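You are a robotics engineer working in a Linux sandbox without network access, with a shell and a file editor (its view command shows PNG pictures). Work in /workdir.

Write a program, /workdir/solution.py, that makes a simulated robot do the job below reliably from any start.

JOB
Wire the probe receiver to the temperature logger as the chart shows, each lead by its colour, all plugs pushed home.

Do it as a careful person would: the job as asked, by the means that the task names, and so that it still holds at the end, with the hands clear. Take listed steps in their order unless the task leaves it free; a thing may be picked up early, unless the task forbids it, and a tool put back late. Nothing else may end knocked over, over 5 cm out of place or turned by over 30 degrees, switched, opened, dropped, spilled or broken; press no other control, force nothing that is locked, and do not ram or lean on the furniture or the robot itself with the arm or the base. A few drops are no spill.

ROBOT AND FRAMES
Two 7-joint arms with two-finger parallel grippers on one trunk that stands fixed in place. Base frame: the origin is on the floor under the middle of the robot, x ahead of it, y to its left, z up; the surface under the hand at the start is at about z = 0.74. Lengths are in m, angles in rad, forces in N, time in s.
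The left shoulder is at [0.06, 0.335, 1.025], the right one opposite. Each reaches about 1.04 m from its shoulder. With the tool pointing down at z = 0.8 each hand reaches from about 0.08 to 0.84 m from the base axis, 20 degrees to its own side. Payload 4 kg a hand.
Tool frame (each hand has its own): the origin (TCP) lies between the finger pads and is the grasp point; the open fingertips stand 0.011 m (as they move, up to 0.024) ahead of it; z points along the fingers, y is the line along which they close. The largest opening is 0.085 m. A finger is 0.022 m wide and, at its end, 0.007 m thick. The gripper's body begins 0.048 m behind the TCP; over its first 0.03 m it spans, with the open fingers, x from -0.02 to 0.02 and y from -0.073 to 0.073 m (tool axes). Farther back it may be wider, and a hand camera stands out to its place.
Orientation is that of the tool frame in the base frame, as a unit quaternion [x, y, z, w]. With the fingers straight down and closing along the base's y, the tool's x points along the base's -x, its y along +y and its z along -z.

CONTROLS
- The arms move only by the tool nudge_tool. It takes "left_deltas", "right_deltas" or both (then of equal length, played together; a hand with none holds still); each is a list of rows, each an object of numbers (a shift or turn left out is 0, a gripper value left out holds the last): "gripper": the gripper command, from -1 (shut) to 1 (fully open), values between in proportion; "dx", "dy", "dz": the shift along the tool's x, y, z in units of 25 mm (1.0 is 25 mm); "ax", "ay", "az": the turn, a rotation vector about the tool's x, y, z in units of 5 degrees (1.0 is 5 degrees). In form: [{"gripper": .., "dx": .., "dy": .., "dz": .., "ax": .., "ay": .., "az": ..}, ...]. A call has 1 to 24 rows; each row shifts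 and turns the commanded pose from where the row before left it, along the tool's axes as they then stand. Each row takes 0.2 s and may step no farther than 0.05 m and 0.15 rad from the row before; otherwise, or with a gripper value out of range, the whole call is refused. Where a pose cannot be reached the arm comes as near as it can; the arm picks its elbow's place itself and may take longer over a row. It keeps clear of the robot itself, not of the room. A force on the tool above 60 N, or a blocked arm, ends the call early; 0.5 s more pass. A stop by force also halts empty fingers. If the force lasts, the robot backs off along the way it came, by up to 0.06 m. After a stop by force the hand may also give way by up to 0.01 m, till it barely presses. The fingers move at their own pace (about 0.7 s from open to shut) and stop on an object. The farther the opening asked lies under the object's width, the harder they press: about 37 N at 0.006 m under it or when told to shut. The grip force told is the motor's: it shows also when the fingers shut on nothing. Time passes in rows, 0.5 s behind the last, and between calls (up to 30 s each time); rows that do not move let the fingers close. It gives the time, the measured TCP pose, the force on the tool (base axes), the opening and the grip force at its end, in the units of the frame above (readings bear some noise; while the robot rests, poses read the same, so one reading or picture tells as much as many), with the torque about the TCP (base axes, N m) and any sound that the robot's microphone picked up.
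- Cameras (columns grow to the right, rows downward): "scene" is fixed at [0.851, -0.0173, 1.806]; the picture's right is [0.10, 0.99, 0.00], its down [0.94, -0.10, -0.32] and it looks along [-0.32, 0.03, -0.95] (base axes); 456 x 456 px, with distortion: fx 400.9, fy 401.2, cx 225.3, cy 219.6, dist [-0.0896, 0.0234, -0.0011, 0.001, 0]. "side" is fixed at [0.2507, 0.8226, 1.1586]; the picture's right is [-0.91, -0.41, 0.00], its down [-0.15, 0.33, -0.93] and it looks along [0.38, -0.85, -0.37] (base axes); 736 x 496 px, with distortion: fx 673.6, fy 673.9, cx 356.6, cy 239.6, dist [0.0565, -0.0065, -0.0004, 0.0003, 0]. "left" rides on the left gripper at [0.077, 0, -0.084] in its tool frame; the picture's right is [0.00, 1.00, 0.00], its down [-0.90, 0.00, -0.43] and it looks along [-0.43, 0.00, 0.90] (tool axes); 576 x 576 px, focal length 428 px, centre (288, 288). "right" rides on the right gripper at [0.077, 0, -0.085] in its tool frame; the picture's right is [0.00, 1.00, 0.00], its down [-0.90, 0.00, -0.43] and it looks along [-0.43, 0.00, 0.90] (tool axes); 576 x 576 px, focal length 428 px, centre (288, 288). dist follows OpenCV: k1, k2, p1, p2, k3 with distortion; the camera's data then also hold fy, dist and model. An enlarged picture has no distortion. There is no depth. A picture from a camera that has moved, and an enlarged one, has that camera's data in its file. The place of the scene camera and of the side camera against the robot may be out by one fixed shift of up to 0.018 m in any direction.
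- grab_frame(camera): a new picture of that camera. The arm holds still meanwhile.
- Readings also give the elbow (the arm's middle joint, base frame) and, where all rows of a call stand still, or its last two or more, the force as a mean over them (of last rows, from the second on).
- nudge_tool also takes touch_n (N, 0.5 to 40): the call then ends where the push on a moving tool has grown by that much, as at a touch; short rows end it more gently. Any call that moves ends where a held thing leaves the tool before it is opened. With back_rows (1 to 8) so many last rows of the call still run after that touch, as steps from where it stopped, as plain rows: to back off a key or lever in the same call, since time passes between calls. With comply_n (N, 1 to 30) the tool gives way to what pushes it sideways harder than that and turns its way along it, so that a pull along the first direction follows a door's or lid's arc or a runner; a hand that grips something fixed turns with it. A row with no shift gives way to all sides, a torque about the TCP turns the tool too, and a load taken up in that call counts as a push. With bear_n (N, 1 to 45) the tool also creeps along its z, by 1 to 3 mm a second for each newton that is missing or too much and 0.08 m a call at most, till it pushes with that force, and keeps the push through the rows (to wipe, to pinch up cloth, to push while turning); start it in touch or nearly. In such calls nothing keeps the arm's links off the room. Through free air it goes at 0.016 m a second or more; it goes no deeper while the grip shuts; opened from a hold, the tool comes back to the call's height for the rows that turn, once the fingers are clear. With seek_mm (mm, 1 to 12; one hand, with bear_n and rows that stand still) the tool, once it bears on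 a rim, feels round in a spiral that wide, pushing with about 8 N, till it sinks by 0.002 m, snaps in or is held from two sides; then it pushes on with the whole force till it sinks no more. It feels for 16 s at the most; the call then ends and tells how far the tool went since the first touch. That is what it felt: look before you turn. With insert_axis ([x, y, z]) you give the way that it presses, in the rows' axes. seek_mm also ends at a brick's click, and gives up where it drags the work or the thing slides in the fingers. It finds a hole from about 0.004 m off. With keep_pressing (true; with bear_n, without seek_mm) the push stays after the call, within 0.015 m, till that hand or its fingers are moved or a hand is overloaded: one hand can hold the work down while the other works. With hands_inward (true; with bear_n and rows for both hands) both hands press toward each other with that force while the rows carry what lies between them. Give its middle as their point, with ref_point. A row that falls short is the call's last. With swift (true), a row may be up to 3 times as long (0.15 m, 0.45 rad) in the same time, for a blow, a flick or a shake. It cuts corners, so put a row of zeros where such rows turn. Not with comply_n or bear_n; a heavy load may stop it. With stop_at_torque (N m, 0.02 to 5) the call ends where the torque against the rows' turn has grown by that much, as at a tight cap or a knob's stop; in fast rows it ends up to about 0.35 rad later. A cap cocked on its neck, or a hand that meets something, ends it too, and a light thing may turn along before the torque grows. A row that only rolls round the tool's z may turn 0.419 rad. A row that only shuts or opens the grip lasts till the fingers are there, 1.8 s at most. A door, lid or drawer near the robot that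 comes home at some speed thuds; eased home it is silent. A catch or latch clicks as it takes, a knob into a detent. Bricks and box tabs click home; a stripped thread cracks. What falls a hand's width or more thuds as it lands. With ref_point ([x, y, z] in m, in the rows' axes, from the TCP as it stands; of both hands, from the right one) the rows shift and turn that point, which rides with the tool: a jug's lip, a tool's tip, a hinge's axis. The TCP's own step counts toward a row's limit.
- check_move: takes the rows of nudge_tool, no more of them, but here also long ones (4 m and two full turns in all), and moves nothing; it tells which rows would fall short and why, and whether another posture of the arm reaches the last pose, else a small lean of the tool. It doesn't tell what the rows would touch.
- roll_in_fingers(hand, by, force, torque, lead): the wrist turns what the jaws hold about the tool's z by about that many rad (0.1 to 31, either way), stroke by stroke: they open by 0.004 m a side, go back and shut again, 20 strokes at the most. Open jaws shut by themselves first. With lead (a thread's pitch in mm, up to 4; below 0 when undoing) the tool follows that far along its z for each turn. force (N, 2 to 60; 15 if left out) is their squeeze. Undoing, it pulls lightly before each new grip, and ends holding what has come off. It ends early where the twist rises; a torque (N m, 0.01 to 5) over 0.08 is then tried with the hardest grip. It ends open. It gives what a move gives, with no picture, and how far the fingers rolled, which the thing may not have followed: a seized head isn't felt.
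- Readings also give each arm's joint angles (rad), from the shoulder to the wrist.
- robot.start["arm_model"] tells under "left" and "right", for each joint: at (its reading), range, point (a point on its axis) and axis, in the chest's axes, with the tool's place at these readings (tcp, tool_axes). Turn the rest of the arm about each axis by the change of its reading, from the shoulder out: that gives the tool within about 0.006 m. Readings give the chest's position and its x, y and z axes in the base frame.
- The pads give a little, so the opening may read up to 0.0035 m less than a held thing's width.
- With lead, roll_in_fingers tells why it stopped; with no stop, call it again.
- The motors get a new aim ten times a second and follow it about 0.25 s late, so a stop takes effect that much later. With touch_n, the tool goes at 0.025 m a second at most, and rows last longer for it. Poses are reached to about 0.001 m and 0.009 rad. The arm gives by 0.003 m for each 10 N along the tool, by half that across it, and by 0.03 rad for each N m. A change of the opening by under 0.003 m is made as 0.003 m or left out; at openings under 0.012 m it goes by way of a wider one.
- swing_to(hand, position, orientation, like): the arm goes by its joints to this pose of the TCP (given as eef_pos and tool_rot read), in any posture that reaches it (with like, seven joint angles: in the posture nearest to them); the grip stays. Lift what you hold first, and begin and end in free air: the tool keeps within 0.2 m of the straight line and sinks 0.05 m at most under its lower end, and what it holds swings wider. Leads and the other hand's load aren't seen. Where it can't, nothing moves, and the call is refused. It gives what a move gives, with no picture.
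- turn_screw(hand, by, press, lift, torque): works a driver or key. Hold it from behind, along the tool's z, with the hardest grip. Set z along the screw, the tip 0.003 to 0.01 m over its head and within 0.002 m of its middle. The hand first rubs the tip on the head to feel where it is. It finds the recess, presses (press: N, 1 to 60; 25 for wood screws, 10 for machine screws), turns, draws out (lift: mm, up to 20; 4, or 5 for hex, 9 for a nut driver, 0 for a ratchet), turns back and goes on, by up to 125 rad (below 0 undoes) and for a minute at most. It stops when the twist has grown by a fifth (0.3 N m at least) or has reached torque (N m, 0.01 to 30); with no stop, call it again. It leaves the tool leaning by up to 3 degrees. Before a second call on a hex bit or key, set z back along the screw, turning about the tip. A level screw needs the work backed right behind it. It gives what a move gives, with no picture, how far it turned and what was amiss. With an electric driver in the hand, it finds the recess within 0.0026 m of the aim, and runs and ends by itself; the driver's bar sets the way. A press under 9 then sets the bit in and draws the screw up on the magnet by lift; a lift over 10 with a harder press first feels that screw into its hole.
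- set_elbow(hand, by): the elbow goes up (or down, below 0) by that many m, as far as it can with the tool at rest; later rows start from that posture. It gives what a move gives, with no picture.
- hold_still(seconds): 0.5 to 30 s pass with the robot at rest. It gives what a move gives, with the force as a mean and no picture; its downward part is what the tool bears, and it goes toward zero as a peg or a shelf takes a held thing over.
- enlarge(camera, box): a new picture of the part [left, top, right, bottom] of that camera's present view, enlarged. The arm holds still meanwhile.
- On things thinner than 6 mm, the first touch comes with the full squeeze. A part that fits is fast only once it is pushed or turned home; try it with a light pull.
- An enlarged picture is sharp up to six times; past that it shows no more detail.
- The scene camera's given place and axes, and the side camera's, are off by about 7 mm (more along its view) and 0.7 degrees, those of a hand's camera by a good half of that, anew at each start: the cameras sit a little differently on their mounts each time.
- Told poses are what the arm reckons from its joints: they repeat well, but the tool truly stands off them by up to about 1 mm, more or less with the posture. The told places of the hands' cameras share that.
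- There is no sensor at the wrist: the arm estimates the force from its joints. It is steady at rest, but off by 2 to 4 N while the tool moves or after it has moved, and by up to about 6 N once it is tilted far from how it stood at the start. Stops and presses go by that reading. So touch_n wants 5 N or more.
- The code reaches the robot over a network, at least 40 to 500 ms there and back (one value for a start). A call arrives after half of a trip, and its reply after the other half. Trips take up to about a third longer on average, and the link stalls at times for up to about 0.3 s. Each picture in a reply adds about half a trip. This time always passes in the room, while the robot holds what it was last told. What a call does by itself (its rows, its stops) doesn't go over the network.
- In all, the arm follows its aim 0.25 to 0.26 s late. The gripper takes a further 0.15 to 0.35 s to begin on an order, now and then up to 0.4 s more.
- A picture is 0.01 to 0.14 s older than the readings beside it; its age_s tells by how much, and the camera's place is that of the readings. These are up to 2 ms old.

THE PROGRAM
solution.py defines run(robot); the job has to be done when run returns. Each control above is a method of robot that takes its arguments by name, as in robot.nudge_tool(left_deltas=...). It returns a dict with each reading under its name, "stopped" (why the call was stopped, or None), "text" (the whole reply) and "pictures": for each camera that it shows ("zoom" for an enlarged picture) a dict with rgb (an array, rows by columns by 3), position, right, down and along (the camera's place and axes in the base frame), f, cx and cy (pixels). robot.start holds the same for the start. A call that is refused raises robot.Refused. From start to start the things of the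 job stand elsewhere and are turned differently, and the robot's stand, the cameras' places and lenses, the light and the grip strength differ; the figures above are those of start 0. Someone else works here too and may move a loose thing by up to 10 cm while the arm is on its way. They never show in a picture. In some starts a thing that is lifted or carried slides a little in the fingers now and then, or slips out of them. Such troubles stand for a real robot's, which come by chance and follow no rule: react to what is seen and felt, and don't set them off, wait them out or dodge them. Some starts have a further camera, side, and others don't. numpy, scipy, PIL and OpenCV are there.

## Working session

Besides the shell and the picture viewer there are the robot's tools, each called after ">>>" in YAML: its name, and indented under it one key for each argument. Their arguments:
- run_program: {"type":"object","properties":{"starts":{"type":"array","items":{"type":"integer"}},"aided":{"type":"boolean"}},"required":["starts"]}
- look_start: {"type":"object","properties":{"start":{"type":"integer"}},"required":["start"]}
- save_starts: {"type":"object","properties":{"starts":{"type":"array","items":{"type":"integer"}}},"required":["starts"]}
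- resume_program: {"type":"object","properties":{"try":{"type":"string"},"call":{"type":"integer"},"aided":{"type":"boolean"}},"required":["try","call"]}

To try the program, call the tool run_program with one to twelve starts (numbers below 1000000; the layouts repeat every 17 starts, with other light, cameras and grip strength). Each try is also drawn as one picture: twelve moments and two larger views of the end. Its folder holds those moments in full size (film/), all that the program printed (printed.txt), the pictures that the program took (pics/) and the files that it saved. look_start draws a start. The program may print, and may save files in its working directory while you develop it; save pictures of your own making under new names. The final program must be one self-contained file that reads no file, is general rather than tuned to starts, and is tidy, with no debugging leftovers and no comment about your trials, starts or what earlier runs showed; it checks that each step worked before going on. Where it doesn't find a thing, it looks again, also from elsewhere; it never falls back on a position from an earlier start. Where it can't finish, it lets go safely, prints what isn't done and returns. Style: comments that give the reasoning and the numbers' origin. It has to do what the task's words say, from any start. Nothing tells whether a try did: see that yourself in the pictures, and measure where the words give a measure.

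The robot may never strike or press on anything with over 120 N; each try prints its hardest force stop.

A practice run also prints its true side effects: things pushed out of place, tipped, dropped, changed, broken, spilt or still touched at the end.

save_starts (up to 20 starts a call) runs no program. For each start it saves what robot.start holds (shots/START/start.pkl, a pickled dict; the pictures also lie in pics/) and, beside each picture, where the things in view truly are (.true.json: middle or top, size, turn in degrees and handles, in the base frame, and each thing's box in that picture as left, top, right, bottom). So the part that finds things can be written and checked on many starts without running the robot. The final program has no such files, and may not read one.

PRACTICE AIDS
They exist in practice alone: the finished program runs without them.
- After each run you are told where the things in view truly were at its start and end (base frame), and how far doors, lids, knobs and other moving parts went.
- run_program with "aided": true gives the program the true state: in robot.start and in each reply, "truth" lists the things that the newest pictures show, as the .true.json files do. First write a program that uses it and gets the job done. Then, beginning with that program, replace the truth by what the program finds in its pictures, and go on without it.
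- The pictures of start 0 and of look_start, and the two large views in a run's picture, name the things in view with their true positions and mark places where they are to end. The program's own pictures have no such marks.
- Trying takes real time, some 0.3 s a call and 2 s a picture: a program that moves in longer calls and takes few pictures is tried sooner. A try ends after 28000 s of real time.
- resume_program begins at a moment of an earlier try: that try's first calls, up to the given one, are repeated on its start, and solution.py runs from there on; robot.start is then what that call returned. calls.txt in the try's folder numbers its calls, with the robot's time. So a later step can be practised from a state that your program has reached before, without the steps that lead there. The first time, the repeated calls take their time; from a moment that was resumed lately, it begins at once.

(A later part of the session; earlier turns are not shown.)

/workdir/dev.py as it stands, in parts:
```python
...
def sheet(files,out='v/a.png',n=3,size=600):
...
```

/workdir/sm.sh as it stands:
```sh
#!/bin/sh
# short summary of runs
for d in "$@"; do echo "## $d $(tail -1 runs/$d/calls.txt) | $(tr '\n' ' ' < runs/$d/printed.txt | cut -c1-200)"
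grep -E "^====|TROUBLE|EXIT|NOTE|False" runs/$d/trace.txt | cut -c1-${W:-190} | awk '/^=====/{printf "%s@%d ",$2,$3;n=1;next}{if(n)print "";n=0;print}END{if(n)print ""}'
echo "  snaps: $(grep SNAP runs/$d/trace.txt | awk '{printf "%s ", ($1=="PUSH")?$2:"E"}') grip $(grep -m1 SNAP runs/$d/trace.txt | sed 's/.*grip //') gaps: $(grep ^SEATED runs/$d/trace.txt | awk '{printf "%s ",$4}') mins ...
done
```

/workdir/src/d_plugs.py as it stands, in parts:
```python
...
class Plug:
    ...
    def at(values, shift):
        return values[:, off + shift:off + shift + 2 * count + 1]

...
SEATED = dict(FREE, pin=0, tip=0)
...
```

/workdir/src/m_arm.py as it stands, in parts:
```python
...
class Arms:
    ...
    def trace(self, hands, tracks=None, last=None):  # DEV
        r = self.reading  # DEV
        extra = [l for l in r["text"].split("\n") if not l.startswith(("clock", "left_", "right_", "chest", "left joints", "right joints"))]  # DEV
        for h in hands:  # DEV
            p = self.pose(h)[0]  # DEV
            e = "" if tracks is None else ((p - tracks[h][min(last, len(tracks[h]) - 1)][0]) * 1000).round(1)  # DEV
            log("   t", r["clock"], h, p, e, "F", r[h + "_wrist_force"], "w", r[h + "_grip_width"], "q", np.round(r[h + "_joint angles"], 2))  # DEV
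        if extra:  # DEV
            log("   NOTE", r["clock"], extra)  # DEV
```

```bash
cd /workdir; ./sm.sh 022_start7 022_start103 022_start105 022_start106 022_start108 022_start110; for r in runs/022_*; do echo $r $(ls -l --time-style=+%T $r/state* 2>/dev/null| awk '{print $6}' | sort | sed -n '1p;$p'); done
```

```text
## 022_start7 586 1062.9 s enlarge | EXIT too many troubles 
green@49 
   NOTE 171.2 ['stops so far: 1', 'stopped in row 7 (left hand): the arm was blocked; the commanded pose is now the measured one']
TROUBLE 171.2 seat_plugs a move was stopped
   NOTE 174.1 ['stops so far: 1']
   NOTE 176.1 ['stops so far: 2', 'stopped in row 7 (left hand): the arm was blocked; the commanded pose is now the measured one']
   NOTE 177.4 ['stops so far: 2']
   NOTE 179.8 ['stops so far: 2']
yellow@179 
   NOTE 182.3 ['stops so far: 3', 'stopped in row 9 (left hand): the arm was blocked; the commanded pose is now the measured one']
TROUBLE 182.3 pick a move was stopped
   NOTE 184.5 ['stops so far: 3']
   NOTE 187.1 ['left hand out of reach, approached as far as the arm can: row 5 (row 5: joint 6 at its end (1 is at the shoulder); short by 0.019 m and 0.0 rad)', 'stops so far: 4', 'stopped
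   NOTE 188.7 ['stops so far: 4']
   NOTE 191.6 ['stops so far: 4']
   NOTE 193.8 ['stops so far: 5', 'stopped in row 8 (left hand): the arm was blocked; the commanded pose is now the measured one']
TROUBLE 193.8 pick a move was stopped
   NOTE 196.3 ['stops so far: 5']
   NOTE 197.6 ['left hand out of reach, approached as far as the arm can: row 3 (row 3: joint 6 at its end (1 is at the shoulder); short by 0.012 m and 0.0 rad)', 'stops so far: 5']
   NOTE 199.6 ['stops so far: 5']
   NOTE 202.2 ['stops so far: 5']
   NOTE 203.9 ['stops so far: 5']
   NOTE 204.7 ['left hand out of reach, approached as far as the arm can: row 1 (row 1: joint 6 at its end (1 is at the shoulder); short by 0.017 m and 0.0 rad)', 'stops so far: 5']
   NOTE 205.6 ['stops so far: 5']
   NOTE 207.3 ['stops so far: 5']
   NOTE 209.1 ['stops so far: 6', 'stopped in row 6 (left hand): the arm was blocked (hand on something outside); the commanded pose is now the measured one']
TROUBLE 209.1 pick a move was stopped
   NOTE 211.3 ['stops so far: 6']
   NOTE 213.1 ['left hand out of reach, approached as far as the arm can: row 5 (row 5: joint 6 at its end (1 is at the shoulder); short by 0.02 m and 0.017 rad)', 'stops so far: 6']
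   NOTE 214.9 ['stops so far: 6']
   NOTE 217.2 ['stops so far: 6']
   NOTE 218.8 ['stops so far: 6']
   NOTE 219.8 ['left hand out of reach, approached as far as the arm can: row 1 (row 1: joint 6 at its end (1 is at the shoulder); short by 0.017 m and 0.0 rad)', 'stops so far: 6']
   NOTE 220.6 ['stops so far: 6']
   NOTE 222.1 ['stops so far: 6']
   NOTE 227.4 ['stops so far: 6']
   NOTE 232.1 ['stops so far: 6']
   NOTE 236.3 ['stops so far: 6']
   NOTE 240.9 ['stops so far: 6']
   NOTE 242.7 ['stops so far: 6']
   NOTE 244.4 ['stops so far: 6']
   NOTE 245.7 ['stops so far: 6']
   NOTE 250.3 ['stops so far: 6']
   NOTE 256.0 ['stops so far: 6']
   NOTE 257.9 ['stops so far: 6']
   NOTE 259.4 ['stops so far: 6']
   NOTE 264.9 ['stops so far: 6']
   NOTE 267.1 ['stops so far: 6']
   NOTE 272.6 ['stops so far: 6']
   NOTE 275.9 ['stops so far: 6']
TROUBLE 275.9 take_hanging the hanging plug is not to be seen
   NOTE 278.7 ['stops so far: 6']
   NOTE 282.5 ['stops so far: 6']
   NOTE 283.4 ['stops so far: 6']
   NOTE 286.2 ['stops so far: 6']
   NOTE 291.7 ['stops so far: 6']
   NOTE 294.9 ['stops so far: 6']
TROUBLE 294.9 take_hanging the hanging plug is not to be seen
   NOTE 297.8 ['stops so far: 6']
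   NOTE 301.5 ['stops so far: 6']
   NOTE 306.4 ['stops so far: 6']
   NOTE 308.5 ['stops so far: 6']
   NOTE 311.5 ['stops so far: 6']
   NOTE 312.4 ['stops so far: 6']
   NOTE 313.8 ['stops so far: 6']
   NOTE 319.1 ['stops so far: 6']
   NOTE 323.6 ['stops so far: 6']
   NOTE 327.6 ['stops so far: 6']
   NOTE 332.4 ['stops so far: 6']
   NOTE 334.0 ['stops so far: 6']
   NOTE 335.8 ['stops so far: 6']
   NOTE 337.1 ['stops so far: 6']
   NOTE 341.7 ['stops so far: 6']
   NOTE 347.2 ['stops so far: 6']
   NOTE 348.7 ['stops so far: 6']
   NOTE 354.3 ['stops so far: 6']
   NOTE 356.7 ['stops so far: 6']
   NOTE 362.2 ['stops so far: 6']
   NOTE 365.5 ['stops so far: 6']
   NOTE 367.8 ['stops so far: 6']
   NOTE 370.4 ['stops so far: 6']
   NOTE 371.9 ['stops so far: 6']
   NOTE 373.4 ['stops so far: 6']
   NOTE 377.4 ['stops so far: 6']
   NOTE 378.7 ['stops so far: 6']
   NOTE 380.4 ['stops so far: 6']
   NOTE 384.3 ['stops so far: 6']
   NOTE 389.4 ['stops so far: 6']
   NOTE 395.6 ['stops so far: 6']
   NOTE 398.9 ['stops so far: 6']
   NOTE 401.2 ['stops so far: 6']
   NOTE 404.3 ['stops so far: 6']
   NOTE 405.7 ['stops so far: 6']
   NOTE 407.0 ['stops so far: 6']
   NOTE 410.4 ['stops so far: 6']
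   NOTE 413.3 ['stops so far: 6']
   NOTE 415.9 ['stops so far: 6']
   NOTE 418.8 ['stops so far: 6']
   NOTE 422.9 ['stops so far: 6']
   NOTE 425.4 ['stops so far: 6']
   NOTE 426.9 ['stops so far: 6']
   NOTE 430.6 ['stops so far: 6']
   NOTE 449.7 ['stops so far: 6']
   NOTE 451.1 ['stops so far: 6']
   NOTE 452.8 ['stops so far: 6']
   NOTE 454.2 ['stops so far: 6']
SEATED right gap 5.5 score 0.13 [ 0.  -1.2 19.5] False
   NOTE 456.7 ['stops so far: 6']
   NOTE 459.4 ['stops so far: 6']
white@459 
   NOTE 463.9 ['stops so far: 6']
   NOTE 466.2 ['stops so far: 6']
   NOTE 470.8 ['stops so far: 6']
   NOTE 474.9 ['stops so far: 6']
   NOTE 479.5 ['stops so far: 6']
   NOTE 481.4 ['stops so far: 6']
   NOTE 483.0 ['stops so far: 6']
   NOTE 484.3 ['stops so far: 6']
   NOTE 488.9 ['stops so far: 6']
   NOTE 494.7 ['stops so far: 6']
   NOTE 497.3 ['stops so far: 6']
   NOTE 498.8 ['stops so far: 6']
   NOTE 504.4 ['stops so far: 6']
   NOTE 506.7 ['stops so far: 6']
   NOTE 512.2 ['stops so far: 6']
   NOTE 515.4 ['stops so far: 6']
   NOTE 517.9 ['stops so far: 6']
   NOTE 521.2 ['stops so far: 6']
   NOTE 522.9 ['stops so far: 6']
   NOTE 524.3 ['stops so far: 6']
   NOTE 528.4 ['stops so far: 6']
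   NOTE 529.9 ['stops so far: 6']
   NOTE 531.7 ['stops so far: 6']
   NOTE 535.4 ['stops so far: 6']
   NOTE 540.5 ['stops so far: 6']
   NOTE 546.7 ['stops so far: 6']
   NOTE 549.9 ['stops so far: 6']
   NOTE 552.4 ['stops so far: 6']
   NOTE 554.8 ['stops so far: 6']
   NOTE 556.0 ['stops so far: 6']
   NOTE 557.7 ['stops so far: 6']
   NOTE 561.1 ['stops so far: 6']
   NOTE 564.0 ['stops so far: 6']
   NOTE 566.5 ['stops so far: 6']
   NOTE 568.8 ['stops so far: 6']
   NOTE 572.2 ['stops so far: 6']
   NOTE 574.7 ['stops so far: 6']
   NOTE 576.4 ['stops so far: 6']
   NOTE 580.3 ['stops so far: 6']
   NOTE 592.6 ['stops so far: 6']
   NOTE 594.0 ['stops so far: 6']
   NOTE 595.6 ['stops so far: 6']
   NOTE 597.1 ['stops so far: 6']
SEATED right gap 1.0 score 0.35 [-0.   0.7 15. ] False
   NOTE 599.5 ['stops so far: 6']
   NOTE 602.5 ['heard: thud', 'stops so far: 6']
blue@602 
   NOTE 607.0 ['stops so far: 6']
   NOTE 611.5 ['stops so far: 6']
   NOTE 615.5 ['stops so far: 6']
   NOTE 619.7 ['stops so far: 6']
   NOTE 621.1 ['stops so far: 6']
   NOTE 622.9 ['stops so far: 6']
   NOTE 624.4 ['stops so far: 6']
   NOTE 629.0 ['stops so far: 6']
   NOTE 634.9 ['stops so far: 6']
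   NOTE 636.0 ['stops so far: 6']
   NOTE 637.4 ['stops so far: 6']
   NOTE 641.5 ['stops so far: 6']
   NOTE 647.0 ['stops so far: 6']
   NOTE 650.2 ['stops so far: 6']
   NOTE 652.6 ['stops so far: 6']
   NOTE 655.2 ['stops so far: 6']
   NOTE 656.5 ['stops so far: 6']
   NOTE 658.0 ['stops so far: 6']
   NOTE 662.0 ['stops so far: 6']
   NOTE 663.3 ['stops so far: 6']
   NOTE 665.2 ['stops so far: 6']
   NOTE 667.8 ['stops so far: 6']
   NOTE 673.5 ['stops so far: 6']
   NOTE 674.5 ['stops so far: 6']
   NOTE 680.0 ['stops so far: 6']
   NOTE 683.2 ['stops so far: 6']
   NOTE 685.8 ['stops so far: 6']
   NOTE 688.0 ['stops so far: 6']
   NOTE 691.2 ['stops so far: 6']
   NOTE 692.9 ['stops so far: 6']
TROUBLE 692.9 take_hanging the fingers missed the plug
   NOTE 695.1 ['stops so far: 6']
   NOTE 699.4 ['stops so far: 6']
   NOTE 700.3 ['stops so far: 6']
   NOTE 703.0 ['stops so far: 6']
   NOTE 708.4 ['stops so far: 6']
   NOTE 711.7 ['stops so far: 6']
   NOTE 714.1 ['stops so far: 6']
   NOTE 717.2 ['stops so far: 6']
   NOTE 718.6 ['stops so far: 6']
   NOTE 720.3 ['stops so far: 6']
   NOTE 724.7 ['stops so far: 6']
   NOTE 728.2 ['stops so far: 6']
   NOTE 730.7 ['stops so far: 6']
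   NOTE 732.8 ['stops so far: 6']
   NOTE 736.3 ['stops so far: 6']
   NOTE 738.8 ['stops so far: 6']
   NOTE 740.3 ['stops so far: 6']
   NOTE 744.2 ['stops so far: 6']
   NOTE 758.1 ['stops so far: 6']
   NOTE 759.5 ['stops so far: 6']
   NOTE 761.1 ['stops so far: 6']
   NOTE 762.6 ['stops so far: 6']
SEATED right gap 3.7 score 0.22 [ 0.1  0.5 17.7] False
   NOTE 765.6 ['stops so far: 6']
   NOTE 768.4 ['stops so far: 6']
purple@768 
   NOTE 772.9 ['stops so far: 6']
   NOTE 775.8 ['stops so far: 6']
   NOTE 779.5 ['stops so far: 6']
   NOTE 784.0 ['stops so far: 6']
   NOTE 788.1 ['stops so far: 6']
   NOTE 792.7 ['stops so far: 6']
   NOTE 796.0 ['stops so far: 6']
   NOTE 798.9 ['stops so far: 6']
   NOTE 800.7 ['stops so far: 6']
   NOTE 802.6 ['stops so far: 6']
   NOTE 804.1 ['stops so far: 6']
   NOTE 807.5 ['stops so far: 6']
   NOTE 811.6 ['stops so far: 6']
   NOTE 817.1 ['stops so far: 6']
   NOTE 820.3 ['stops so far: 6']
   NOTE 822.7 ['stops so far: 6']
   NOTE 825.9 ['stops so far: 6']
   NOTE 827.2 ['stops so far: 6']
   NOTE 828.6 ['stops so far: 6']
   NOTE 832.7 ['stops so far: 6']
   NOTE 834.0 ['stops so far: 6']
   NOTE 835.8 ['stops so far: 6']
   NOTE 838.4 ['stops so far: 6']
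   NOTE 844.0 ['stops so far: 6']
   NOTE 845.1 ['stops so far: 6']
   NOTE 850.6 ['stops so far: 6']
   NOTE 853.8 ['stops so far: 6']
   NOTE 856.2 ['stops so far: 6']
   NOTE 858.8 ['stops so far: 6']
   NOTE 860.1 ['stops so far: 6']
   NOTE 861.5 ['stops so far: 6']
   NOTE 864.8 ['stops so far: 6']
   NOTE 868.3 ['stops so far: 6']
   NOTE 870.8 ['stops so far: 6']
   NOTE 873.9 ['stops so far: 6']
   NOTE 877.5 ['stops so far: 6']
HELD left in tool [-5.4 -0.3 25.3] tip [11.6 -0.3 47.5] angle 37.4 clear 5.0 score 0.93 width 0.014 False
TROUBLE 877.5 set_in a plug has slid in the fingers
   NOTE 881.6 ['stops so far: 6']
   NOTE 884.0 ['stops so far: 6']
   NOTE 887.5 ['stops so far: 6']
   NOTE 889.0 ['stops so far: 6']
   NOTE 891.6 ['stops so far: 6']
   NOTE 895.4 ['stops so far: 6']
   NOTE 900.0 ['stops so far: 6']
   NOTE 906.2 ['stops so far: 6']
   NOTE 909.4 ['stops so far: 6']
   NOTE 911.8 ['stops so far: 6']
TROUBLE 911.8 take_hanging the plug does not hang free
   NOTE 914.6 ['stops so far: 6']
   NOTE 917.9 ['stops so far: 6']
   NOTE 918.8 ['stops so far: 6']
   NOTE 921.4 ['stops so far: 6']
   NOTE 926.9 ['stops so far: 6']
   NOTE 930.1 ['stops so far: 6']
   NOTE 932.5 ['stops so far: 6']
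TROUBLE 932.5 take_hanging the plug does not hang free
   NOTE 935.9 ['stops so far: 6']
   NOTE 939.1 ['stops so far: 6']
   NOTE 943.8 ['stops so far: 6']
   NOTE 945.4 ['stops so far: 6']
   NOTE 946.9 ['stops so far: 6']
   NOTE 948.2 ['stops so far: 6']
   NOTE 951.8 ['stops so far: 6']
   NOTE 957.1 ['stops so far: 6']
   NOTE 961.8 ['stops so far: 6']
   NOTE 965.8 ['stops so far: 6']
   NOTE 970.6 ['stops so far: 6']
   NOTE 972.0 ['stops so far: 6']
   NOTE 973.6 ['stops so far: 6']
   NOTE 975.1 ['stops so far: 6']
   NOTE 979.8 ['stops so far: 6']
   NOTE 985.0 ['stops so far: 6']
   NOTE 986.5 ['stops so far: 6']
   NOTE 990.6 ['stops so far: 6']
   NOTE 996.0 ['stops so far: 6']
   NOTE 999.3 ['stops so far: 6']
   NOTE 1001.7 ['stops so far: 6']
TROUBLE 1001.7 take_hanging the plug does not hang free
   NOTE 1004.5 ['stops so far: 6']
   NOTE 1008.0 ['stops so far: 6']
   NOTE 1008.8 ['stops so far: 6']
   NOTE 1011.5 ['stops so far: 6']
   NOTE 1017.0 ['stops so far: 6']
   NOTE 1020.2 ['stops so far: 6']
   NOTE 1022.6 ['stops so far: 6']
TROUBLE 1022.6 take_hanging the plug does not hang free
   NOTE 1025.4 ['stops so far: 6']
   NOTE 1028.7 ['stops so far: 6']
   NOTE 1033.3 ['stops so far: 6']
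   NOTE 1034.9 ['stops so far: 6']
   NOTE 1036.4 ['stops so far: 6']
   NOTE 1037.8 ['stops so far: 6']
   NOTE 1043.3 ['stops so far: 6']
   NOTE 1044.2 ['stops so far: 6']
   NOTE 1049.5 ['stops so far: 6']
   NOTE 1054.0 ['stops so far: 6']
   NOTE 1058.1 ['stops so far: 6']
   NOTE 1062.8 ['stops so far: 6']
TROUBLE 1062.8 pick the plug is no longer there
EXIT too many troubles
  snaps: 13 28 39 18 23  grip 40.7 SNAP  gaps: -0.4 -0.2 1.6 5.5 -0.5 1.0 -0.4 3.7  minscore 0.13 enters 8
## 022_start103 672 1289.6 s enlarge | EXIT too many troubles 
green@49 
TROUBLE 138.2 take_hanging the fingers missed the plug
HELD right in tool [-1.2  1.5  9.7] tip [18.9  0.5 29.2] angle 45.9 clear -4.7 score 0.38 width 0.0144 False
   NOTE 198.0 ['stopped in row 1 (right hand): the held thing left the tool; the commanded pose is now the measured one']
TROUBLE 198.0 take_hanging the fingers missed the plug
HELD right in tool [-8.5  0.6 21. ] tip [ 9.3  1.  42.6] angle 39.5 clear -0.7 score 0.97 width 0.0144 False
   NOTE 229.0 ['left hand out of reach, approached as far as the arm can: row 1 (row 1: the arm would meet the other arm; short by 0.021 m and 0.07 rad)']
TROUBLE 229.0 put_down a move was stopped
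TROUBLE 260.8 take_hanging the fingers missed the plug
HELD right in tool [-3.6  0.3 19.5] tip [14.2  0.1 41.1] angle 39.5 clear 1.2 score 0.94 width 0.014 False
   NOTE 291.0 ['left hand out of reach, approached as far as the arm can: row 1 (row 1: the arm would meet the other arm; short by 0.019 m and 0.07 rad)']
TROUBLE 291.0 put_down a move was stopped
HELD right in tool [-12.6   0.1  20.8] tip [ 4.3 -0.1 43.1] angle 37.1 clear -2.8 score 0.90 width 0.0144 False
HELD right in tool [-4.7  0.6 20. ] tip [13.9  0.5 40.9] angle 41.8 clear 0.5 score 0.95 width 0.014 False
HELD right in tool [-13.5  -0.1  20.8] tip [ 3.  -0.1 43.4] angle 36.2 clear -3.0 score 0.92 width 0.0144 False
   NOTE 385.3 ['left hand out of reach, approached as far as the arm can: row 1 (row 1: the arm would meet the other arm; short by 0.021 m and 0.07 rad)']
TROUBLE 385.3 put_down a move was stopped
HELD right in tool [-8.6  0.5 19.6] tip [ 9.3  0.3 41.2] angle 39.7 clear -1.9 score 0.94 width 0.014 False
HELD right in tool [-9.7  0.2 19.9] tip [ 7.5  0.4 42. ] angle 37.9 clear -1.9 score 0.96 width 0.0144 False
   NOTE 474.3 ['heard: thud']
yellow@477 white@615 blue@751 purple@879 orange@1011 
TROUBLE 1090.5 take_hanging the hanging plug is not to be seen
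TROUBLE 1110.2 take_hanging the hanging plug is not to be seen
TROUBLE 1145.8 pick the plug is no longer there
TROUBLE 1173.5 pick the plug is no longer there
   NOTE 1221.3 ['right hand out of reach, approached as far as the arm can: row 13 (row 13: joint 4 at its end (1 is at the shoulder); short by 0.018 m and 0.017 rad)']
TROUBLE 1221.3 pick a move was stopped
TROUBLE 1255.1 pick the plug is no longer there
TROUBLE 1289.4 pick the plug is no longer there
EXIT too many troubles
  snaps: 28 18 18 23 18 13 18 28  grip 39.9 SNAP  gaps: 0.5 1.7 0.2 0.4 -0.6 0.3 -0.5 0.1  minscore 0.83 enters 8
## 022_start105 661 1189.8 s nudge_tool | EXIT too many troubles 
green@52 yellow@180 white@305 
SEATED right gap 0.4 score 0.98 [-0.2 -0.1 14.4] False
blue@453 
   NOTE 572.0 ['stops so far: 1', 'stopped in row 7 (left hand): the arm was blocked; the commanded pose is now the measured one']
TROUBLE 572.0 seat_plugs a move was stopped
   NOTE 574.9 ['stops so far: 1']
   NOTE 576.9 ['stops so far: 2', 'stopped in row 8 (left hand): the arm was blocked; the commanded pose is now the measured one']
   NOTE 578.2 ['stops so far: 2']
   NOTE 581.0 ['stops so far: 2']
purple@581 
   NOTE 584.4 ['left hand out of reach, approached as far as the arm can: row 7 (row 7: joint 4, 6 at its end (1 is at the shoulder); short by 0.007 m and 0.035 rad)', 'stops so far: 3', 'st
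TROUBLE 584.4 pick a move was stopped
   NOTE 586.7 ['stops so far: 3']
   NOTE 588.1 ['left hand out of reach, approached as far as the arm can: row 1 (row 1: joint 4, 6 at its end (1 is at the shoulder); short by 0.011 m and 0.0 rad)', 'stops so far: 3']
   NOTE 589.6 ['stops so far: 3']
   NOTE 592.2 ['stops so far: 3']
   NOTE 594.5 ['left hand out of reach, approached as far as the arm can: row 3 (row 3: joint 4, 6 at its end (1 is at the shoulder); short by 0.008 m and 0.035 rad)', 'stops so far: 4', 'st
TROUBLE 594.5 pick a move was stopped
   NOTE 596.5 ['stops so far: 4']
   NOTE 597.4 ['left hand out of reach, approached as far as the arm can: row 1 (row 1: joint 4, 6 at its end (1 is at the shoulder); short by 0.016 m and 0.0 rad)', 'stops so far: 4']
   NOTE 599.0 ['stops so far: 4']
   NOTE 600.9 ['stops so far: 4']
   NOTE 602.4 ['stops so far: 4']
   NOTE 603.2 ['left hand out of reach, approached as far as the arm can: row 1 (row 1: joint 4, 6 at its end (1 is at the shoulder); short by 0.016 m and 0.0 rad)', 'stops so far: 4']
   NOTE 604.1 ['stops so far: 4']
   NOTE 605.6 ['stops so far: 4']
   NOTE 610.8 ['stops so far: 4']
   NOTE 616.0 ['stops so far: 4']
   NOTE 617.8 ['stops so far: 4']
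   NOTE 619.5 ['stops so far: 4']
   NOTE 620.8 ['stops so far: 4']
   NOTE 625.4 ['stops so far: 4']
   NOTE 631.8 ['stops so far: 4']
   NOTE 632.8 ['stops so far: 4']
   NOTE 635.0 ['stops so far: 4']
   NOTE 640.5 ['stops so far: 4']
   NOTE 643.5 ['stops so far: 4']
   NOTE 648.9 ['stops so far: 4']
   NOTE 652.2 ['stops so far: 4']
   NOTE 654.4 ['stops so far: 4']
   NOTE 658.4 ['stops so far: 4']
   NOTE 659.7 ['stops so far: 4']
   NOTE 660.9 ['stops so far: 4']
   NOTE 664.9 ['stops so far: 4']
   NOTE 666.2 ['stops so far: 4']
   NOTE 668.2 ['stops so far: 4']
   NOTE 672.1 ['stops so far: 4']
   NOTE 677.1 ['stops so far: 4']
   NOTE 682.6 ['stops so far: 4']
   NOTE 685.8 ['stops so far: 4']
   NOTE 688.2 ['stops so far: 4']
   NOTE 691.0 ['stops so far: 4']
   NOTE 692.2 ['stops so far: 4']
   NOTE 693.7 ['stops so far: 4']
   NOTE 697.8 ['stops so far: 4']
   NOTE 700.6 ['stops so far: 4']
   NOTE 703.2 ['stops so far: 4']
   NOTE 705.0 ['stops so far: 4']
   NOTE 708.3 ['stops so far: 4']
   NOTE 710.9 ['stops so far: 4']
   NOTE 712.6 ['stops so far: 4']
   NOTE 716.3 ['stops so far: 4']
   NOTE 733.0 ['stops so far: 4']
   NOTE 734.5 ['stops so far: 4']
   NOTE 736.0 ['stops so far: 4']
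   NOTE 737.5 ['stops so far: 4']
   NOTE 740.4 ['stops so far: 5', 'stopped in row 7 (left hand): the arm was blocked; the commanded pose is now the measured one']
TROUBLE 740.4 seat_plugs a move was stopped
   NOTE 743.1 ['stops so far: 5']
   NOTE 746.3 ['stops so far: 5']
   NOTE 748.0 ['stops so far: 5']
   NOTE 751.6 ['stops so far: 5']
orange@751 
   NOTE 756.8 ['stops so far: 5']
   NOTE 762.6 ['stops so far: 5']
   NOTE 764.4 ['stops so far: 5']
   NOTE 766.1 ['stops so far: 5']
   NOTE 767.5 ['stops so far: 5']
   NOTE 772.3 ['stops so far: 5']
   NOTE 778.0 ['stops so far: 5']
   NOTE 779.4 ['stops so far: 5']
   NOTE 780.8 ['stops so far: 5']
   NOTE 786.3 ['stops so far: 5']
   NOTE 788.8 ['stops so far: 5']
   NOTE 794.2 ['stops so far: 5']
   NOTE 797.5 ['stops so far: 5']
   NOTE 799.9 ['stops so far: 5']
   NOTE 803.0 ['stops so far: 5']
   NOTE 805.2 ['stops so far: 5']
   NOTE 806.7 ['stops so far: 5']
   NOTE 810.9 ['stops so far: 5']
   NOTE 812.1 ['stops so far: 5']
   NOTE 813.9 ['stops so far: 5']
   NOTE 817.8 ['stops so far: 5']
   NOTE 822.8 ['stops so far: 5']
   NOTE 829.1 ['stops so far: 5']
   NOTE 832.5 ['stops so far: 5']
   NOTE 835.6 ['stops so far: 5']
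   NOTE 838.7 ['stops so far: 5']
   NOTE 840.2 ['stops so far: 5']
   NOTE 841.6 ['stops so far: 5']
TROUBLE 841.6 take_hanging the fingers missed the plug
   NOTE 843.7 ['stops so far: 5']
   NOTE 847.5 ['stops so far: 5']
   NOTE 848.4 ['stops so far: 5']
   NOTE 851.0 ['stops so far: 5']
   NOTE 856.5 ['stops so far: 5']
   NOTE 859.7 ['stops so far: 5']
   NOTE 862.0 ['stops so far: 5']
   NOTE 864.7 ['stops so far: 5']
   NOTE 866.1 ['stops so far: 5']
   NOTE 867.7 ['stops so far: 5']
   NOTE 871.9 ['stops so far: 5']
   NOTE 876.0 ['stops so far: 5']
   NOTE 878.5 ['stops so far: 5']
   NOTE 880.5 ['stops so far: 5']
   NOTE 884.2 ['stops so far: 5']
   NOTE 886.6 ['stops so far: 5']
   NOTE 888.4 ['stops so far: 5']
   NOTE 893.7 ['stops so far: 5']
HELD left in tool [-4.  -0.  21.1] tip [16.6 -0.3 40.1] angle 47.2 clear 1.1 score 0.75 width 0.014 False
TROUBLE 893.7 set_in a pin did not find its hole
   NOTE 897.2 ['stops so far: 5']
   NOTE 901.2 ['stops so far: 5']
   NOTE 904.6 ['stops so far: 5']
   NOTE 905.9 ['stops so far: 5']
   NOTE 908.5 ['stops so far: 5']
   NOTE 912.2 ['stops so far: 5']
   NOTE 916.8 ['stops so far: 5']
   NOTE 922.3 ['stops so far: 5']
   NOTE 925.5 ['stops so far: 5']
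   NOTE 928.6 ['stops so far: 5']
   NOTE 931.7 ['stops so far: 5']
   NOTE 933.7 ['stops so far: 5']
   NOTE 935.2 ['stops so far: 5']
TROUBLE 935.2 take_hanging the fingers missed the plug
   NOTE 937.2 ['stops so far: 5']
   NOTE 940.8 ['stops so far: 5']
   NOTE 942.5 ['stops so far: 5']
   NOTE 945.1 ['stops so far: 5']
   NOTE 950.6 ['stops so far: 5']
   NOTE 953.8 ['stops so far: 5']
   NOTE 956.1 ['stops so far: 5']
   NOTE 959.0 ['stops so far: 5']
   NOTE 960.3 ['stops so far: 5']
   NOTE 961.8 ['stops so far: 5']
TROUBLE 961.8 take_hanging the fingers missed the plug
   NOTE 963.8 ['stops so far: 5']
   NOTE 967.2 ['stops so far: 5']
   NOTE 972.1 ['stops so far: 5']
   NOTE 973.6 ['stops so far: 5']
   NOTE 975.0 ['stops so far: 5']
   NOTE 976.3 ['stops so far: 5']
   NOTE 980.0 ['stops so far: 5']
   NOTE 985.4 ['stops so far: 5']
   NOTE 990.9 ['stops so far: 5']
   NOTE 992.8 ['stops so far: 5']
   NOTE 994.4 ['stops so far: 5']
   NOTE 995.8 ['stops so far: 5']
   NOTE 1000.5 ['stops so far: 5']
   NOTE 1005.6 ['stops so far: 5']
   NOTE 1007.0 ['stops so far: 5']
   NOTE 1011.1 ['stops so far: 5']
   NOTE 1016.6 ['stops so far: 5']
   NOTE 1019.8 ['stops so far: 5']
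   NOTE 1022.1 ['stops so far: 5']
   NOTE 1025.2 ['stops so far: 5']
   NOTE 1026.4 ['stops so far: 5']
   NOTE 1027.8 ['stops so far: 5']
TROUBLE 1027.8 take_hanging the fingers missed the plug
   NOTE 1029.9 ['stops so far: 5']
   NOTE 1034.2 ['stops so far: 5']
   NOTE 1035.0 ['stops so far: 5']
   NOTE 1037.7 ['stops so far: 5']
   NOTE 1043.1 ['stops so far: 5']
   NOTE 1046.3 ['stops so far: 5']
   NOTE 1048.6 ['stops so far: 5']
   NOTE 1051.7 ['stops so far: 5']
   NOTE 1053.7 ['stops so far: 5']
   NOTE 1055.2 ['stops so far: 5']
TROUBLE 1055.2 take_hanging the fingers missed the plug
   NOTE 1057.2 ['stops so far: 5']
   NOTE 1061.5 ['stops so far: 5']
   NOTE 1066.1 ['stops so far: 5']
   NOTE 1067.6 ['stops so far: 5']
   NOTE 1069.0 ['stops so far: 5']
   NOTE 1070.3 ['stops so far: 5']
   NOTE 1075.7 ['stops so far: 5']
   NOTE 1076.6 ['stops so far: 5']
   NOTE 1081.8 ['stops so far: 5']
   NOTE 1087.7 ['stops so far: 5']
   NOTE 1089.0 ['stops so far: 5']
   NOTE 1090.7 ['stops so far: 5']
   NOTE 1092.3 ['stops so far: 5']
   NOTE 1097.0 ['stops so far: 5']
   NOTE 1101.1 ['stops so far: 5']
   NOTE 1102.5 ['stops so far: 5']
   NOTE 1107.3 ['stops so far: 5']
   NOTE 1112.8 ['stops so far: 5']
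   NOTE 1116.0 ['stops so far: 5']
   NOTE 1119.0 ['stops so far: 5']
   NOTE 1122.2 ['stops so far: 5']
   NOTE 1123.4 ['stops so far: 5']
   NOTE 1124.9 ['stops so far: 5']
TROUBLE 1124.9 take_hanging the fingers missed the plug
   NOTE 1126.9 ['stops so far: 5']
   NOTE 1130.4 ['stops so far: 5']
   NOTE 1131.2 ['stops so far: 5']
   NOTE 1133.9 ['stops so far: 5']
   NOTE 1139.4 ['stops so far: 5']
   NOTE 1142.6 ['stops so far: 5']
   NOTE 1144.9 ['stops so far: 5']
   NOTE 1148.7 ['stops so far: 5']
   NOTE 1150.1 ['stops so far: 5']
   NOTE 1151.6 ['stops so far: 5']
TROUBLE 1151.6 take_hanging the fingers missed the plug
   NOTE 1153.7 ['stops so far: 5']
   NOTE 1157.2 ['stops so far: 5']
   NOTE 1161.7 ['stops so far: 5']
   NOTE 1163.2 ['stops so far: 5']
   NOTE 1164.8 ['stops so far: 5']
   NOTE 1166.2 ['stops so far: 5']
   NOTE 1171.7 ['stops so far: 5']
   NOTE 1172.5 ['stops so far: 5']
   NOTE 1178.0 ['stops so far: 5']
   NOTE 1184.2 ['stops so far: 5']
   NOTE 1186.8 ['stops so far: 5']
   NOTE 1188.5 ['stops so far: 5']
   NOTE 1189.8 ['stops so far: 5']
TROUBLE 1189.8 pick the fingers missed the plug
EXIT too many troubles
  snaps: 23 18 23 18 E 18 18 18 23 18  grip 38.2 SNAP  gaps: -0.1 -0.3 0.1 -0.3 0.3 0.4 0.1 -0.3 -0.1 0.1  minscore 0.65 enters 12
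## 022_start106 37 87.5 s nudge_tool | Not done: no lead is wired, as the sockets or the chart could not be made out. 
   NOTE 32.2 ['right hand out of reach, approached as far as the arm can: row 10 (row 10: joint 4 at its end (1 is at the shoulder); short by 0.016 m and 0.017 rad)']
TROUBLE 32.2 survey a move was stopped
   NOTE 51.8 ['right hand out of reach, approached as far as the arm can: row 10 (row 10: joint 4 at its end (1 is at the shoulder); short by 0.018 m and 0.017 rad)']
TROUBLE 51.8 survey a move was stopped
   NOTE 59.0 ['left hand out of reach, approached as far as the arm can: row 7 (row 7: joint 4 at its end (1 is at the shoulder); short by 0.023 m and 0.0 rad)']
TROUBLE 59.0 survey a move was stopped
   NOTE 78.8 ['right hand out of reach, approached as far as the arm can: row 10 (row 10: joint 4 at its end (1 is at the shoulder); short by 0.016 m and 0.017 rad)']
TROUBLE 78.8 survey a move was stopped
   NOTE 85.4 ['left hand out of reach, approached as far as the arm can: row 5 (row 5: joint 4 at its end (1 is at the shoulder); short by 0.015 m and 0.0 rad)']
TROUBLE 85.4 survey a move was stopped
  snaps:  grip  gaps:  minscore  enters 0
## 022_start108 562 1039.2 s nudge_tool | All leads are wired as the chart shows. 
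TROUBLE 49.3 survey the chart cannot be read
green@88 yellow@220 white@353 blue@483 purple@612 orange@734 
SEATED right gap 9.1 score 0.97 [-0.3 -0.7 23.1] False
red@886 
  snaps: 28 28 28 28 23 18 23 23 18 13 23 39 23 23  grip 37.7 SNAP  gaps: 0.2 -0.8 0.1 -0.5 0.2 -0.2 -0.0 -0.6 -0.3 0.0 0.5 9.1 -0.2 0.1 -0.6  minscore 0.94 enters 14
## 022_start110 782 1430.3 s nudge_tool | All leads are wired as the chart shows. 
green@45 yellow@164 white@281 blue@407 
HELD right in tool [-9.   1.2 26.6] tip [ 8.   1.1 48.8] angle 37.5 clear 3.9 score 0.85 width 0.0148 False
   NOTE 513.0 ["right hand out of reach, approached as far as the arm can: row 3 (row 3: the arm would meet the robot's body; short by 0.005 m and 0.052 rad)"]
TROUBLE 513.0 take_hanging a move was stopped
   NOTE 534.1 ["right hand out of reach, approached as far as the arm can: row 4 (row 4: the arm would meet the robot's body; short by 0.009 m and 0.105 rad)"]
TROUBLE 534.1 take_hanging a move was stopped
TROUBLE 582.2 pick the fingers missed the plug
TROUBLE 610.0 pick the fingers missed the plug
TROUBLE 665.3 take_hanging the plug does not hang free
TROUBLE 686.1 take_hanging the plug does not hang free
TROUBLE 749.6 take_hanging the plug does not hang free
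TROUBLE 771.7 take_hanging the plug does not hang free
TROUBLE 836.8 take_hanging the plug does not hang free
TROUBLE 859.2 take_hanging the plug does not hang free
TROUBLE 890.4 pick the plug is no longer there
purple@1050 orange@1170 red@1293 
  snaps: 18 23 23 13 23 23 13 23 18 23 18 28 13 18  grip 29.8 SNAP  gaps: -0.3 -0.5 0.1 0.1 -0.2 0.5 -0.5 0.4 -0.5 -0.3 0.0 0.1 0.6 0.2  minscore 0.86 enters 15
runs/022_start103 12:54:33 13:29:56
runs/022_start105 12:54:49 13:28:29
runs/022_start106
runs/022_start108 12:54:59 13:21:12
runs/022_start110 12:54:45 13:30:12
runs/022_start7 12:54:31 13:21:44
```

```bash
cd /workdir && sed -i 's/if not l.startswith(("clock", /if not l.startswith(("stops so far", "clock", /' src/m_arm.py && cat > sm.sh <<'EOF'
#!/bin/sh
# short summary of runs
for d in "$@"; do echo "## $d $(tail -1 runs/$d/calls.txt) | $(tr '\n' ' ' < runs/$d/printed.txt | cut -c1-200)"
grep -E "^====|TROUBLE|EXIT|NOTE|False" runs/$d/trace.txt | grep -v "\['stops so far: [0-9]*'\]" | sed 's/, approached as far as the arm can//; s/ (1 is at the shoulder)//; s/; the commanded pose is now the measured one//' | cut -c1-${W:-150} | awk '/^=====/{printf "%s@%d ",$2,$3;n=1;next}{if(n)print "";n=0;print}END{if(n)print ""}' | head -${N:-14}
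echo "  snaps: $(grep SNAP runs/$d/trace.txt | awk '{printf "%s ", ($1=="PUSH")?$2:"E"}') grip $(grep -m1 SNAP runs/$d/trace.txt | sed 's/.*grip //;s/SNAP//') gaps: $(grep ^SEATED runs/$d/trace.txt | awk '{print $4}' | sort -n | sed -n '1p;$p' | tr '\n' ' ') minscore $(grep ^SEATED runs/$d/trace.txt | awk '{print $6}' | sort | head -1) enters $(grep -c ^ENTER runs/$d/trace.txt)"
done
EOF
cat > at.py <<'EOF'
# usage: at.py RUN T0 T1 [n] [size] [filter] -> sheet of the pictures taken between those times
import sys,glob,os
from dev import *
run,t0,t1=sys.argv[1],float(sys.argv[2]),float(sys.argv[3])
calls=[l.split() for l in open(f'runs/{run}/calls.txt')]
times=[float(c[1]) for c in calls if c[3] in('grab_frame','enlarge')]
fs=[f for f in sorted(glob.glob(f'runs/{run}/pics/*.png'),key=lambda f:int(os.path.basename(f).split('_')[0])) if not os.path.basename(f).startswith('000')]
fs=fs[len(fs)-len(times):]
sel=[(f,t) for f,t in zip(fs,times) if t0<=t<=t1 and (len(sys.argv)<7 or any(k in f for k in sys.argv[6].split(',')))]
print([(os.path.basename(f),t) for f,t in sel])
sheet([f for f,t in sel],n=int(sys.argv[4]) if len(sys.argv)>4 else 4,size=int(sys.argv[5]) if len(sys.argv)>5 else 450)
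EOF
python at.py 022_start7 160 184 3 600; grep -v "stops so far: [0-9]*'\]" runs/022_start7/trace.txt | awk '$1=="t" && $2>163 && $2<183' | cut -c1-200
```

```text
[('107_zoom.png', 164.6), ('111_zoom.png', 168.7), ('113_left.png', 171.4), ('114_right.png', 171.6), ('115_scene.png', 171.9), ('122_left.png', 182.5), ('123_right.png', 182.7), ('124_scene.png', 183.0)]
   t 164.5 left [ 0.6475 -0.1341  0.844 ] [-0.2  0.1 -0.1] F [0.5, -0.9, -1.6] w 0.0256 q [ 0.45  1.06  0.02  0.96 -0.76  0.96 -1.6 ]
   t 167.1 right [ 0.552  -0.1186  0.8123]  F [0.5, 1.2, 1.2] w 0.0256 q [ 0.28  0.74 -0.44  2.12  2.01  0.67  0.73]
   t 168.5 right [ 0.527  -0.1194  0.8437] [-0.3 -0.2 -0.1] F [0.2, 1.5, -1.2] w 0.0256 q [ 0.3   0.63 -0.46  2.18  1.91  0.65  0.78]
   t 171.2 left [ 0.6299 -0.0753  0.849 ] [ -17.8   -0.7 -115.5] F [1.6, 0.1, -2.6] w 0.0256 q [ 0.4   1.01  0.05  1.02 -0.71  1.08 -1.66]
   t 171.2 right [ 0.4892 -0.1395  0.9678] [ 2.2 -0.1 -5.9] F [-1.4, 0.5, 0.5] w 0.0256 q [ 0.2   0.24 -0.54  2.16  1.23  0.55  1.45]
   t 174.1 left [ 0.6291 -0.0797  0.8487]  F [1.4, -1.7, -3.5] w 0.0351 q [ 0.4   1.01  0.05  1.03 -0.71  1.06 -1.65]
   t 176.1 left [ 0.6136 -0.0539  0.846 ] [ 173.6 -293.9 -134. ] F [-1.6, -1.4, -6.3] w 0.0351 q [ 0.39  1.03  0.07  0.96 -0.65  1.22 -1.76]
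   t 177.4 right [ 0.4898 -0.139   0.9676]  F [-1.3, 1.6, -0.2] w 0.0349 q [ 0.2   0.25 -0.54  2.15  1.23  0.55  1.45]
   t 179.8 right [ 0.4396 -0.1997  1.    ] [-0.4  0.3  0.9] F [-0.8, 3.0, -0.5] w 0.0349 q [-0.1   0.25 -0.65  1.8   0.34  1.07  2.  ]
   t 182.3 left [0.6108 0.0619 0.8179] [ -60.  -248.1 -230.9] F [-0.1, 1.6, -4.3] w 0.0848 q [ 0.35  1.22  0.13  0.58 -0.37  1.68 -1.44]
   t 182.3 right [ 0.5124 -0.2347  1.0148] [-158.4   75.3  -34. ] F [-0.7, 1.7, -1.5] w 0.0848 q [-0.04  0.43 -0.44  1.46  0.26  1.3   1.41]
```

View /workdir/v/a.png

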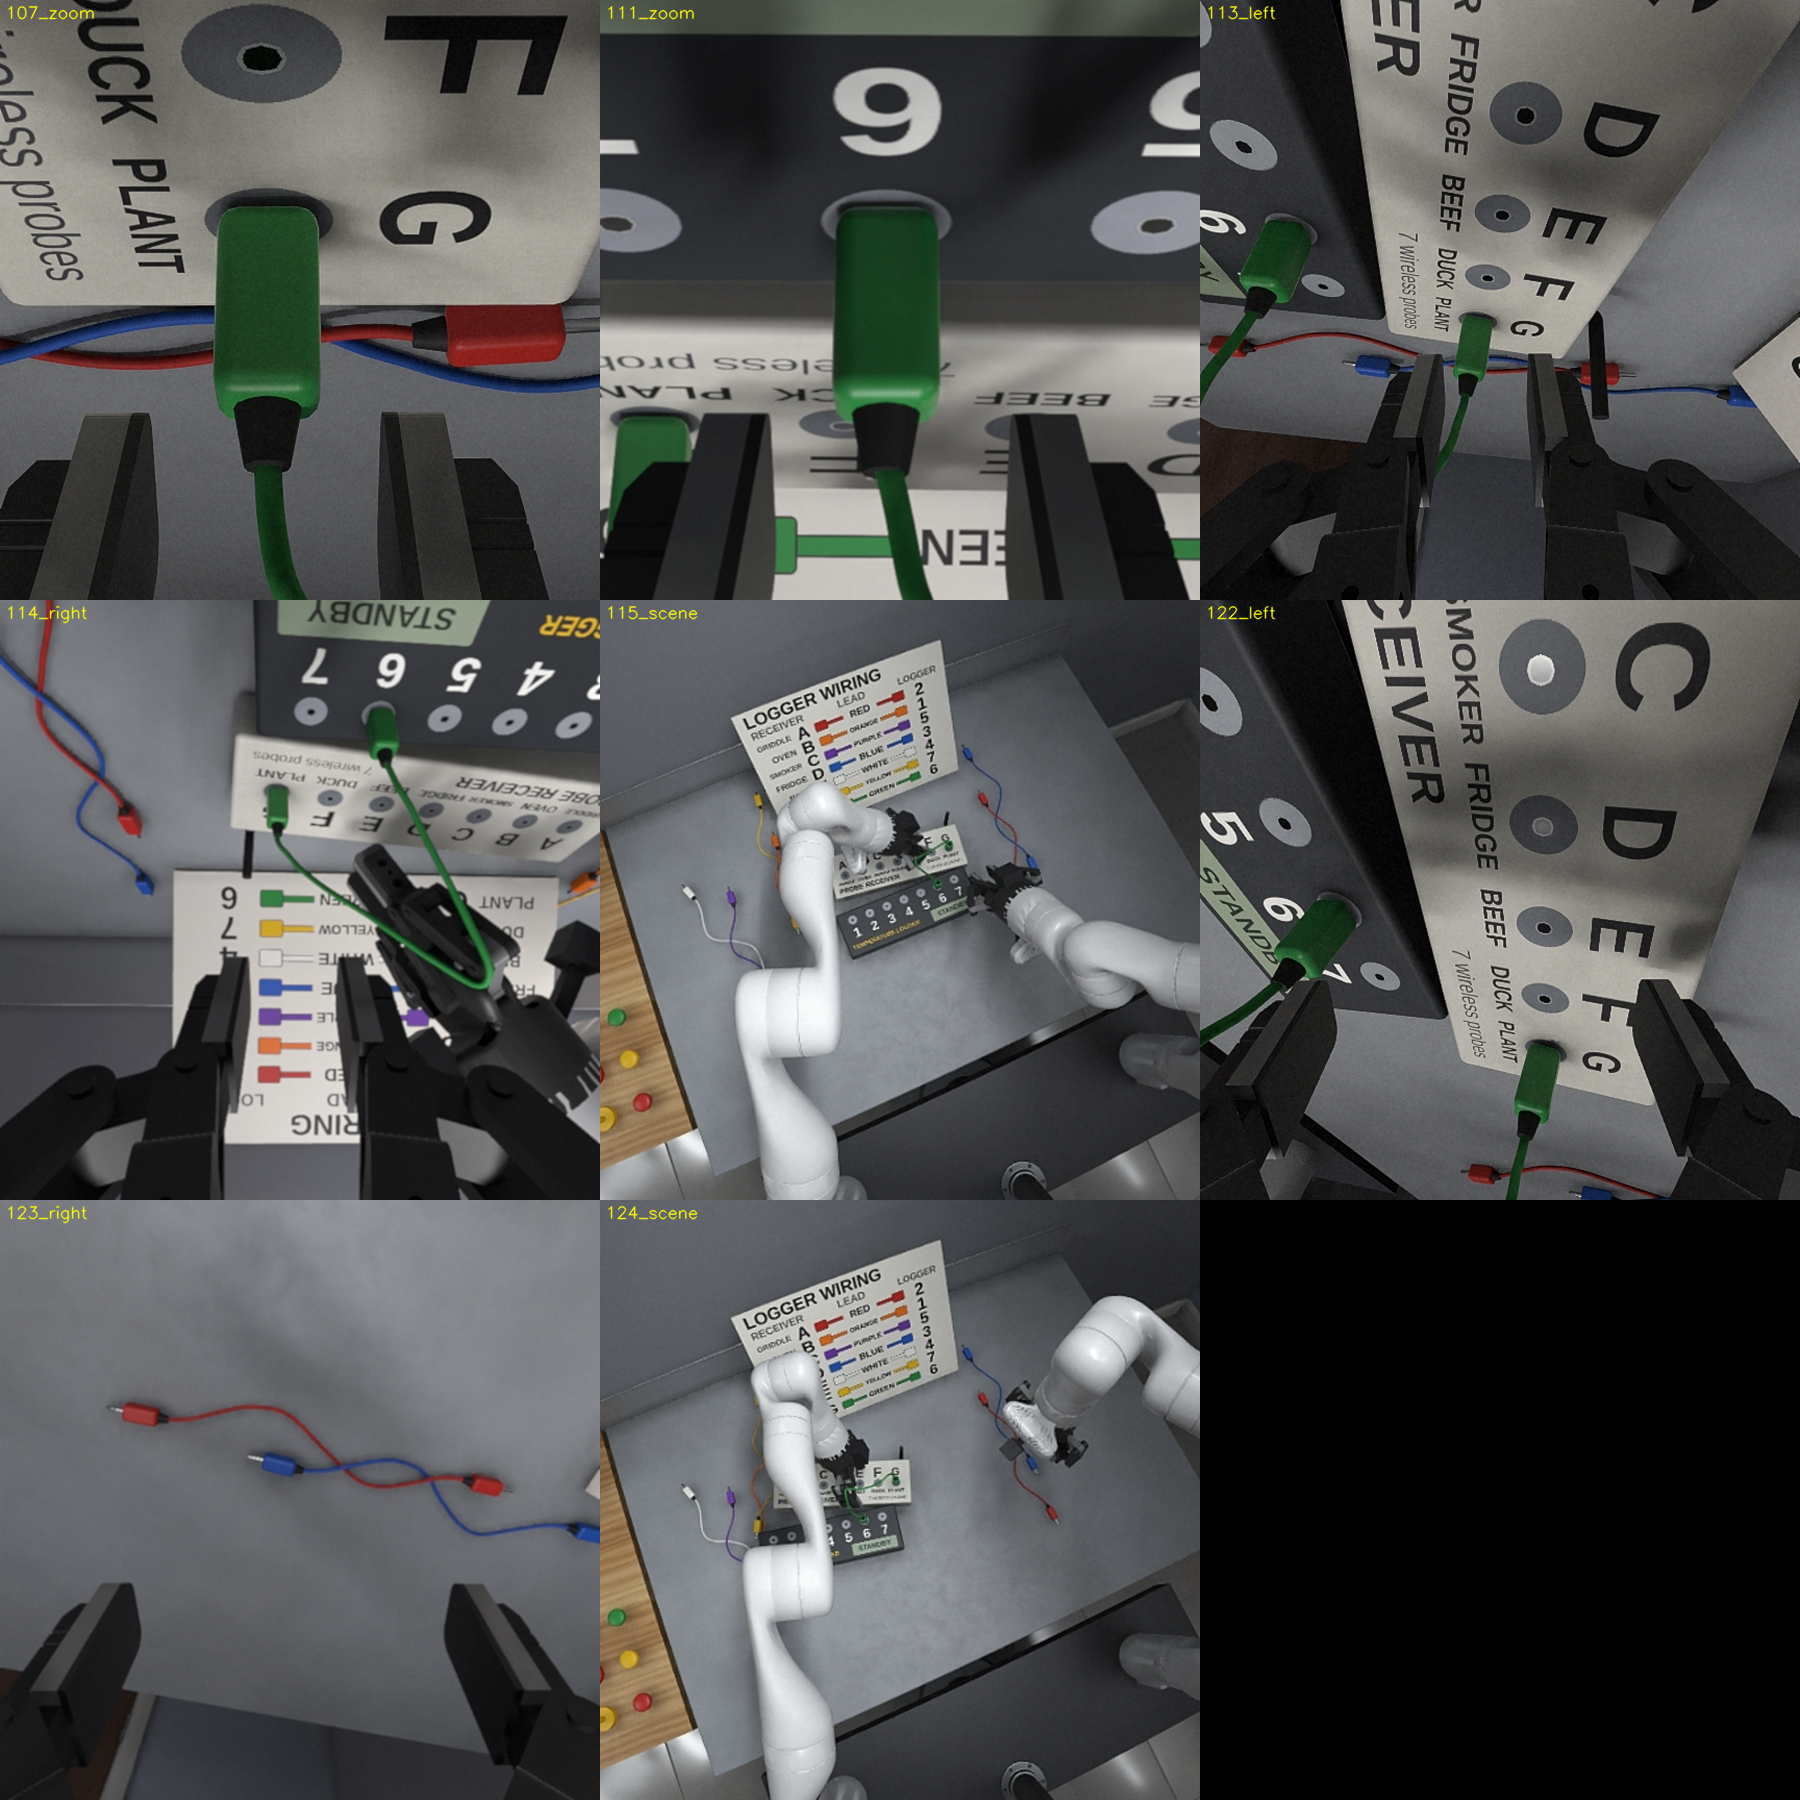

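```bash
cd /workdir && python at.py 022_start105 535 573 3 500; cp v/a.png v/b.png; python at.py 022_start103 1011 1150 5 360
```

```text
[('320_zoom.png', 536.4), ('323_zoom.png', 543.3), ('324_zoom.png', 543.5), ('325_zoom.png', 543.7), ('326_zoom.png', 544.1), ('341_zoom.png', 566.8), ('344_zoom.png', 569.7), ('346_left.png', 572.2), ('347_right.png', 572.4), ('348_scene.png', 572.6)]
[('579_scene.png', 1011.8), ('581_left.png', 1016.6), ('582_right.png', 1017.0), ('584_zoom.png', 1023.3), ('589_scene.png', 1033.9), ('597_zoom.png', 1059.5), ('598_zoom.png', 1060.1), ('600_zoom.png', 1062.2), ('605_zoom.png', 1068.0), ('614_zoom.png', 1090.8), ('615_left.png', 1091.4), ('616_right.png', 1091.8), ('617_scene.png', 1092.2), ('624_zoom.png', 1110.5), ('625_left.png', 1111.0), ('626_right.png', 1111.3), ('627_scene.png', 1111.7), ('631_left.png', 1121.9), ('632_right.png', 1122.5), ('633_scene.png', 1122.8), ('640_left.png', 1138.7), ('641_right.png', 1139.1), ('643_zoom.png', 1146.0), ('644_left.png', 1146.4), ('645_right.png', 1146.8), ('646_scene.png', 1147.2)]
```

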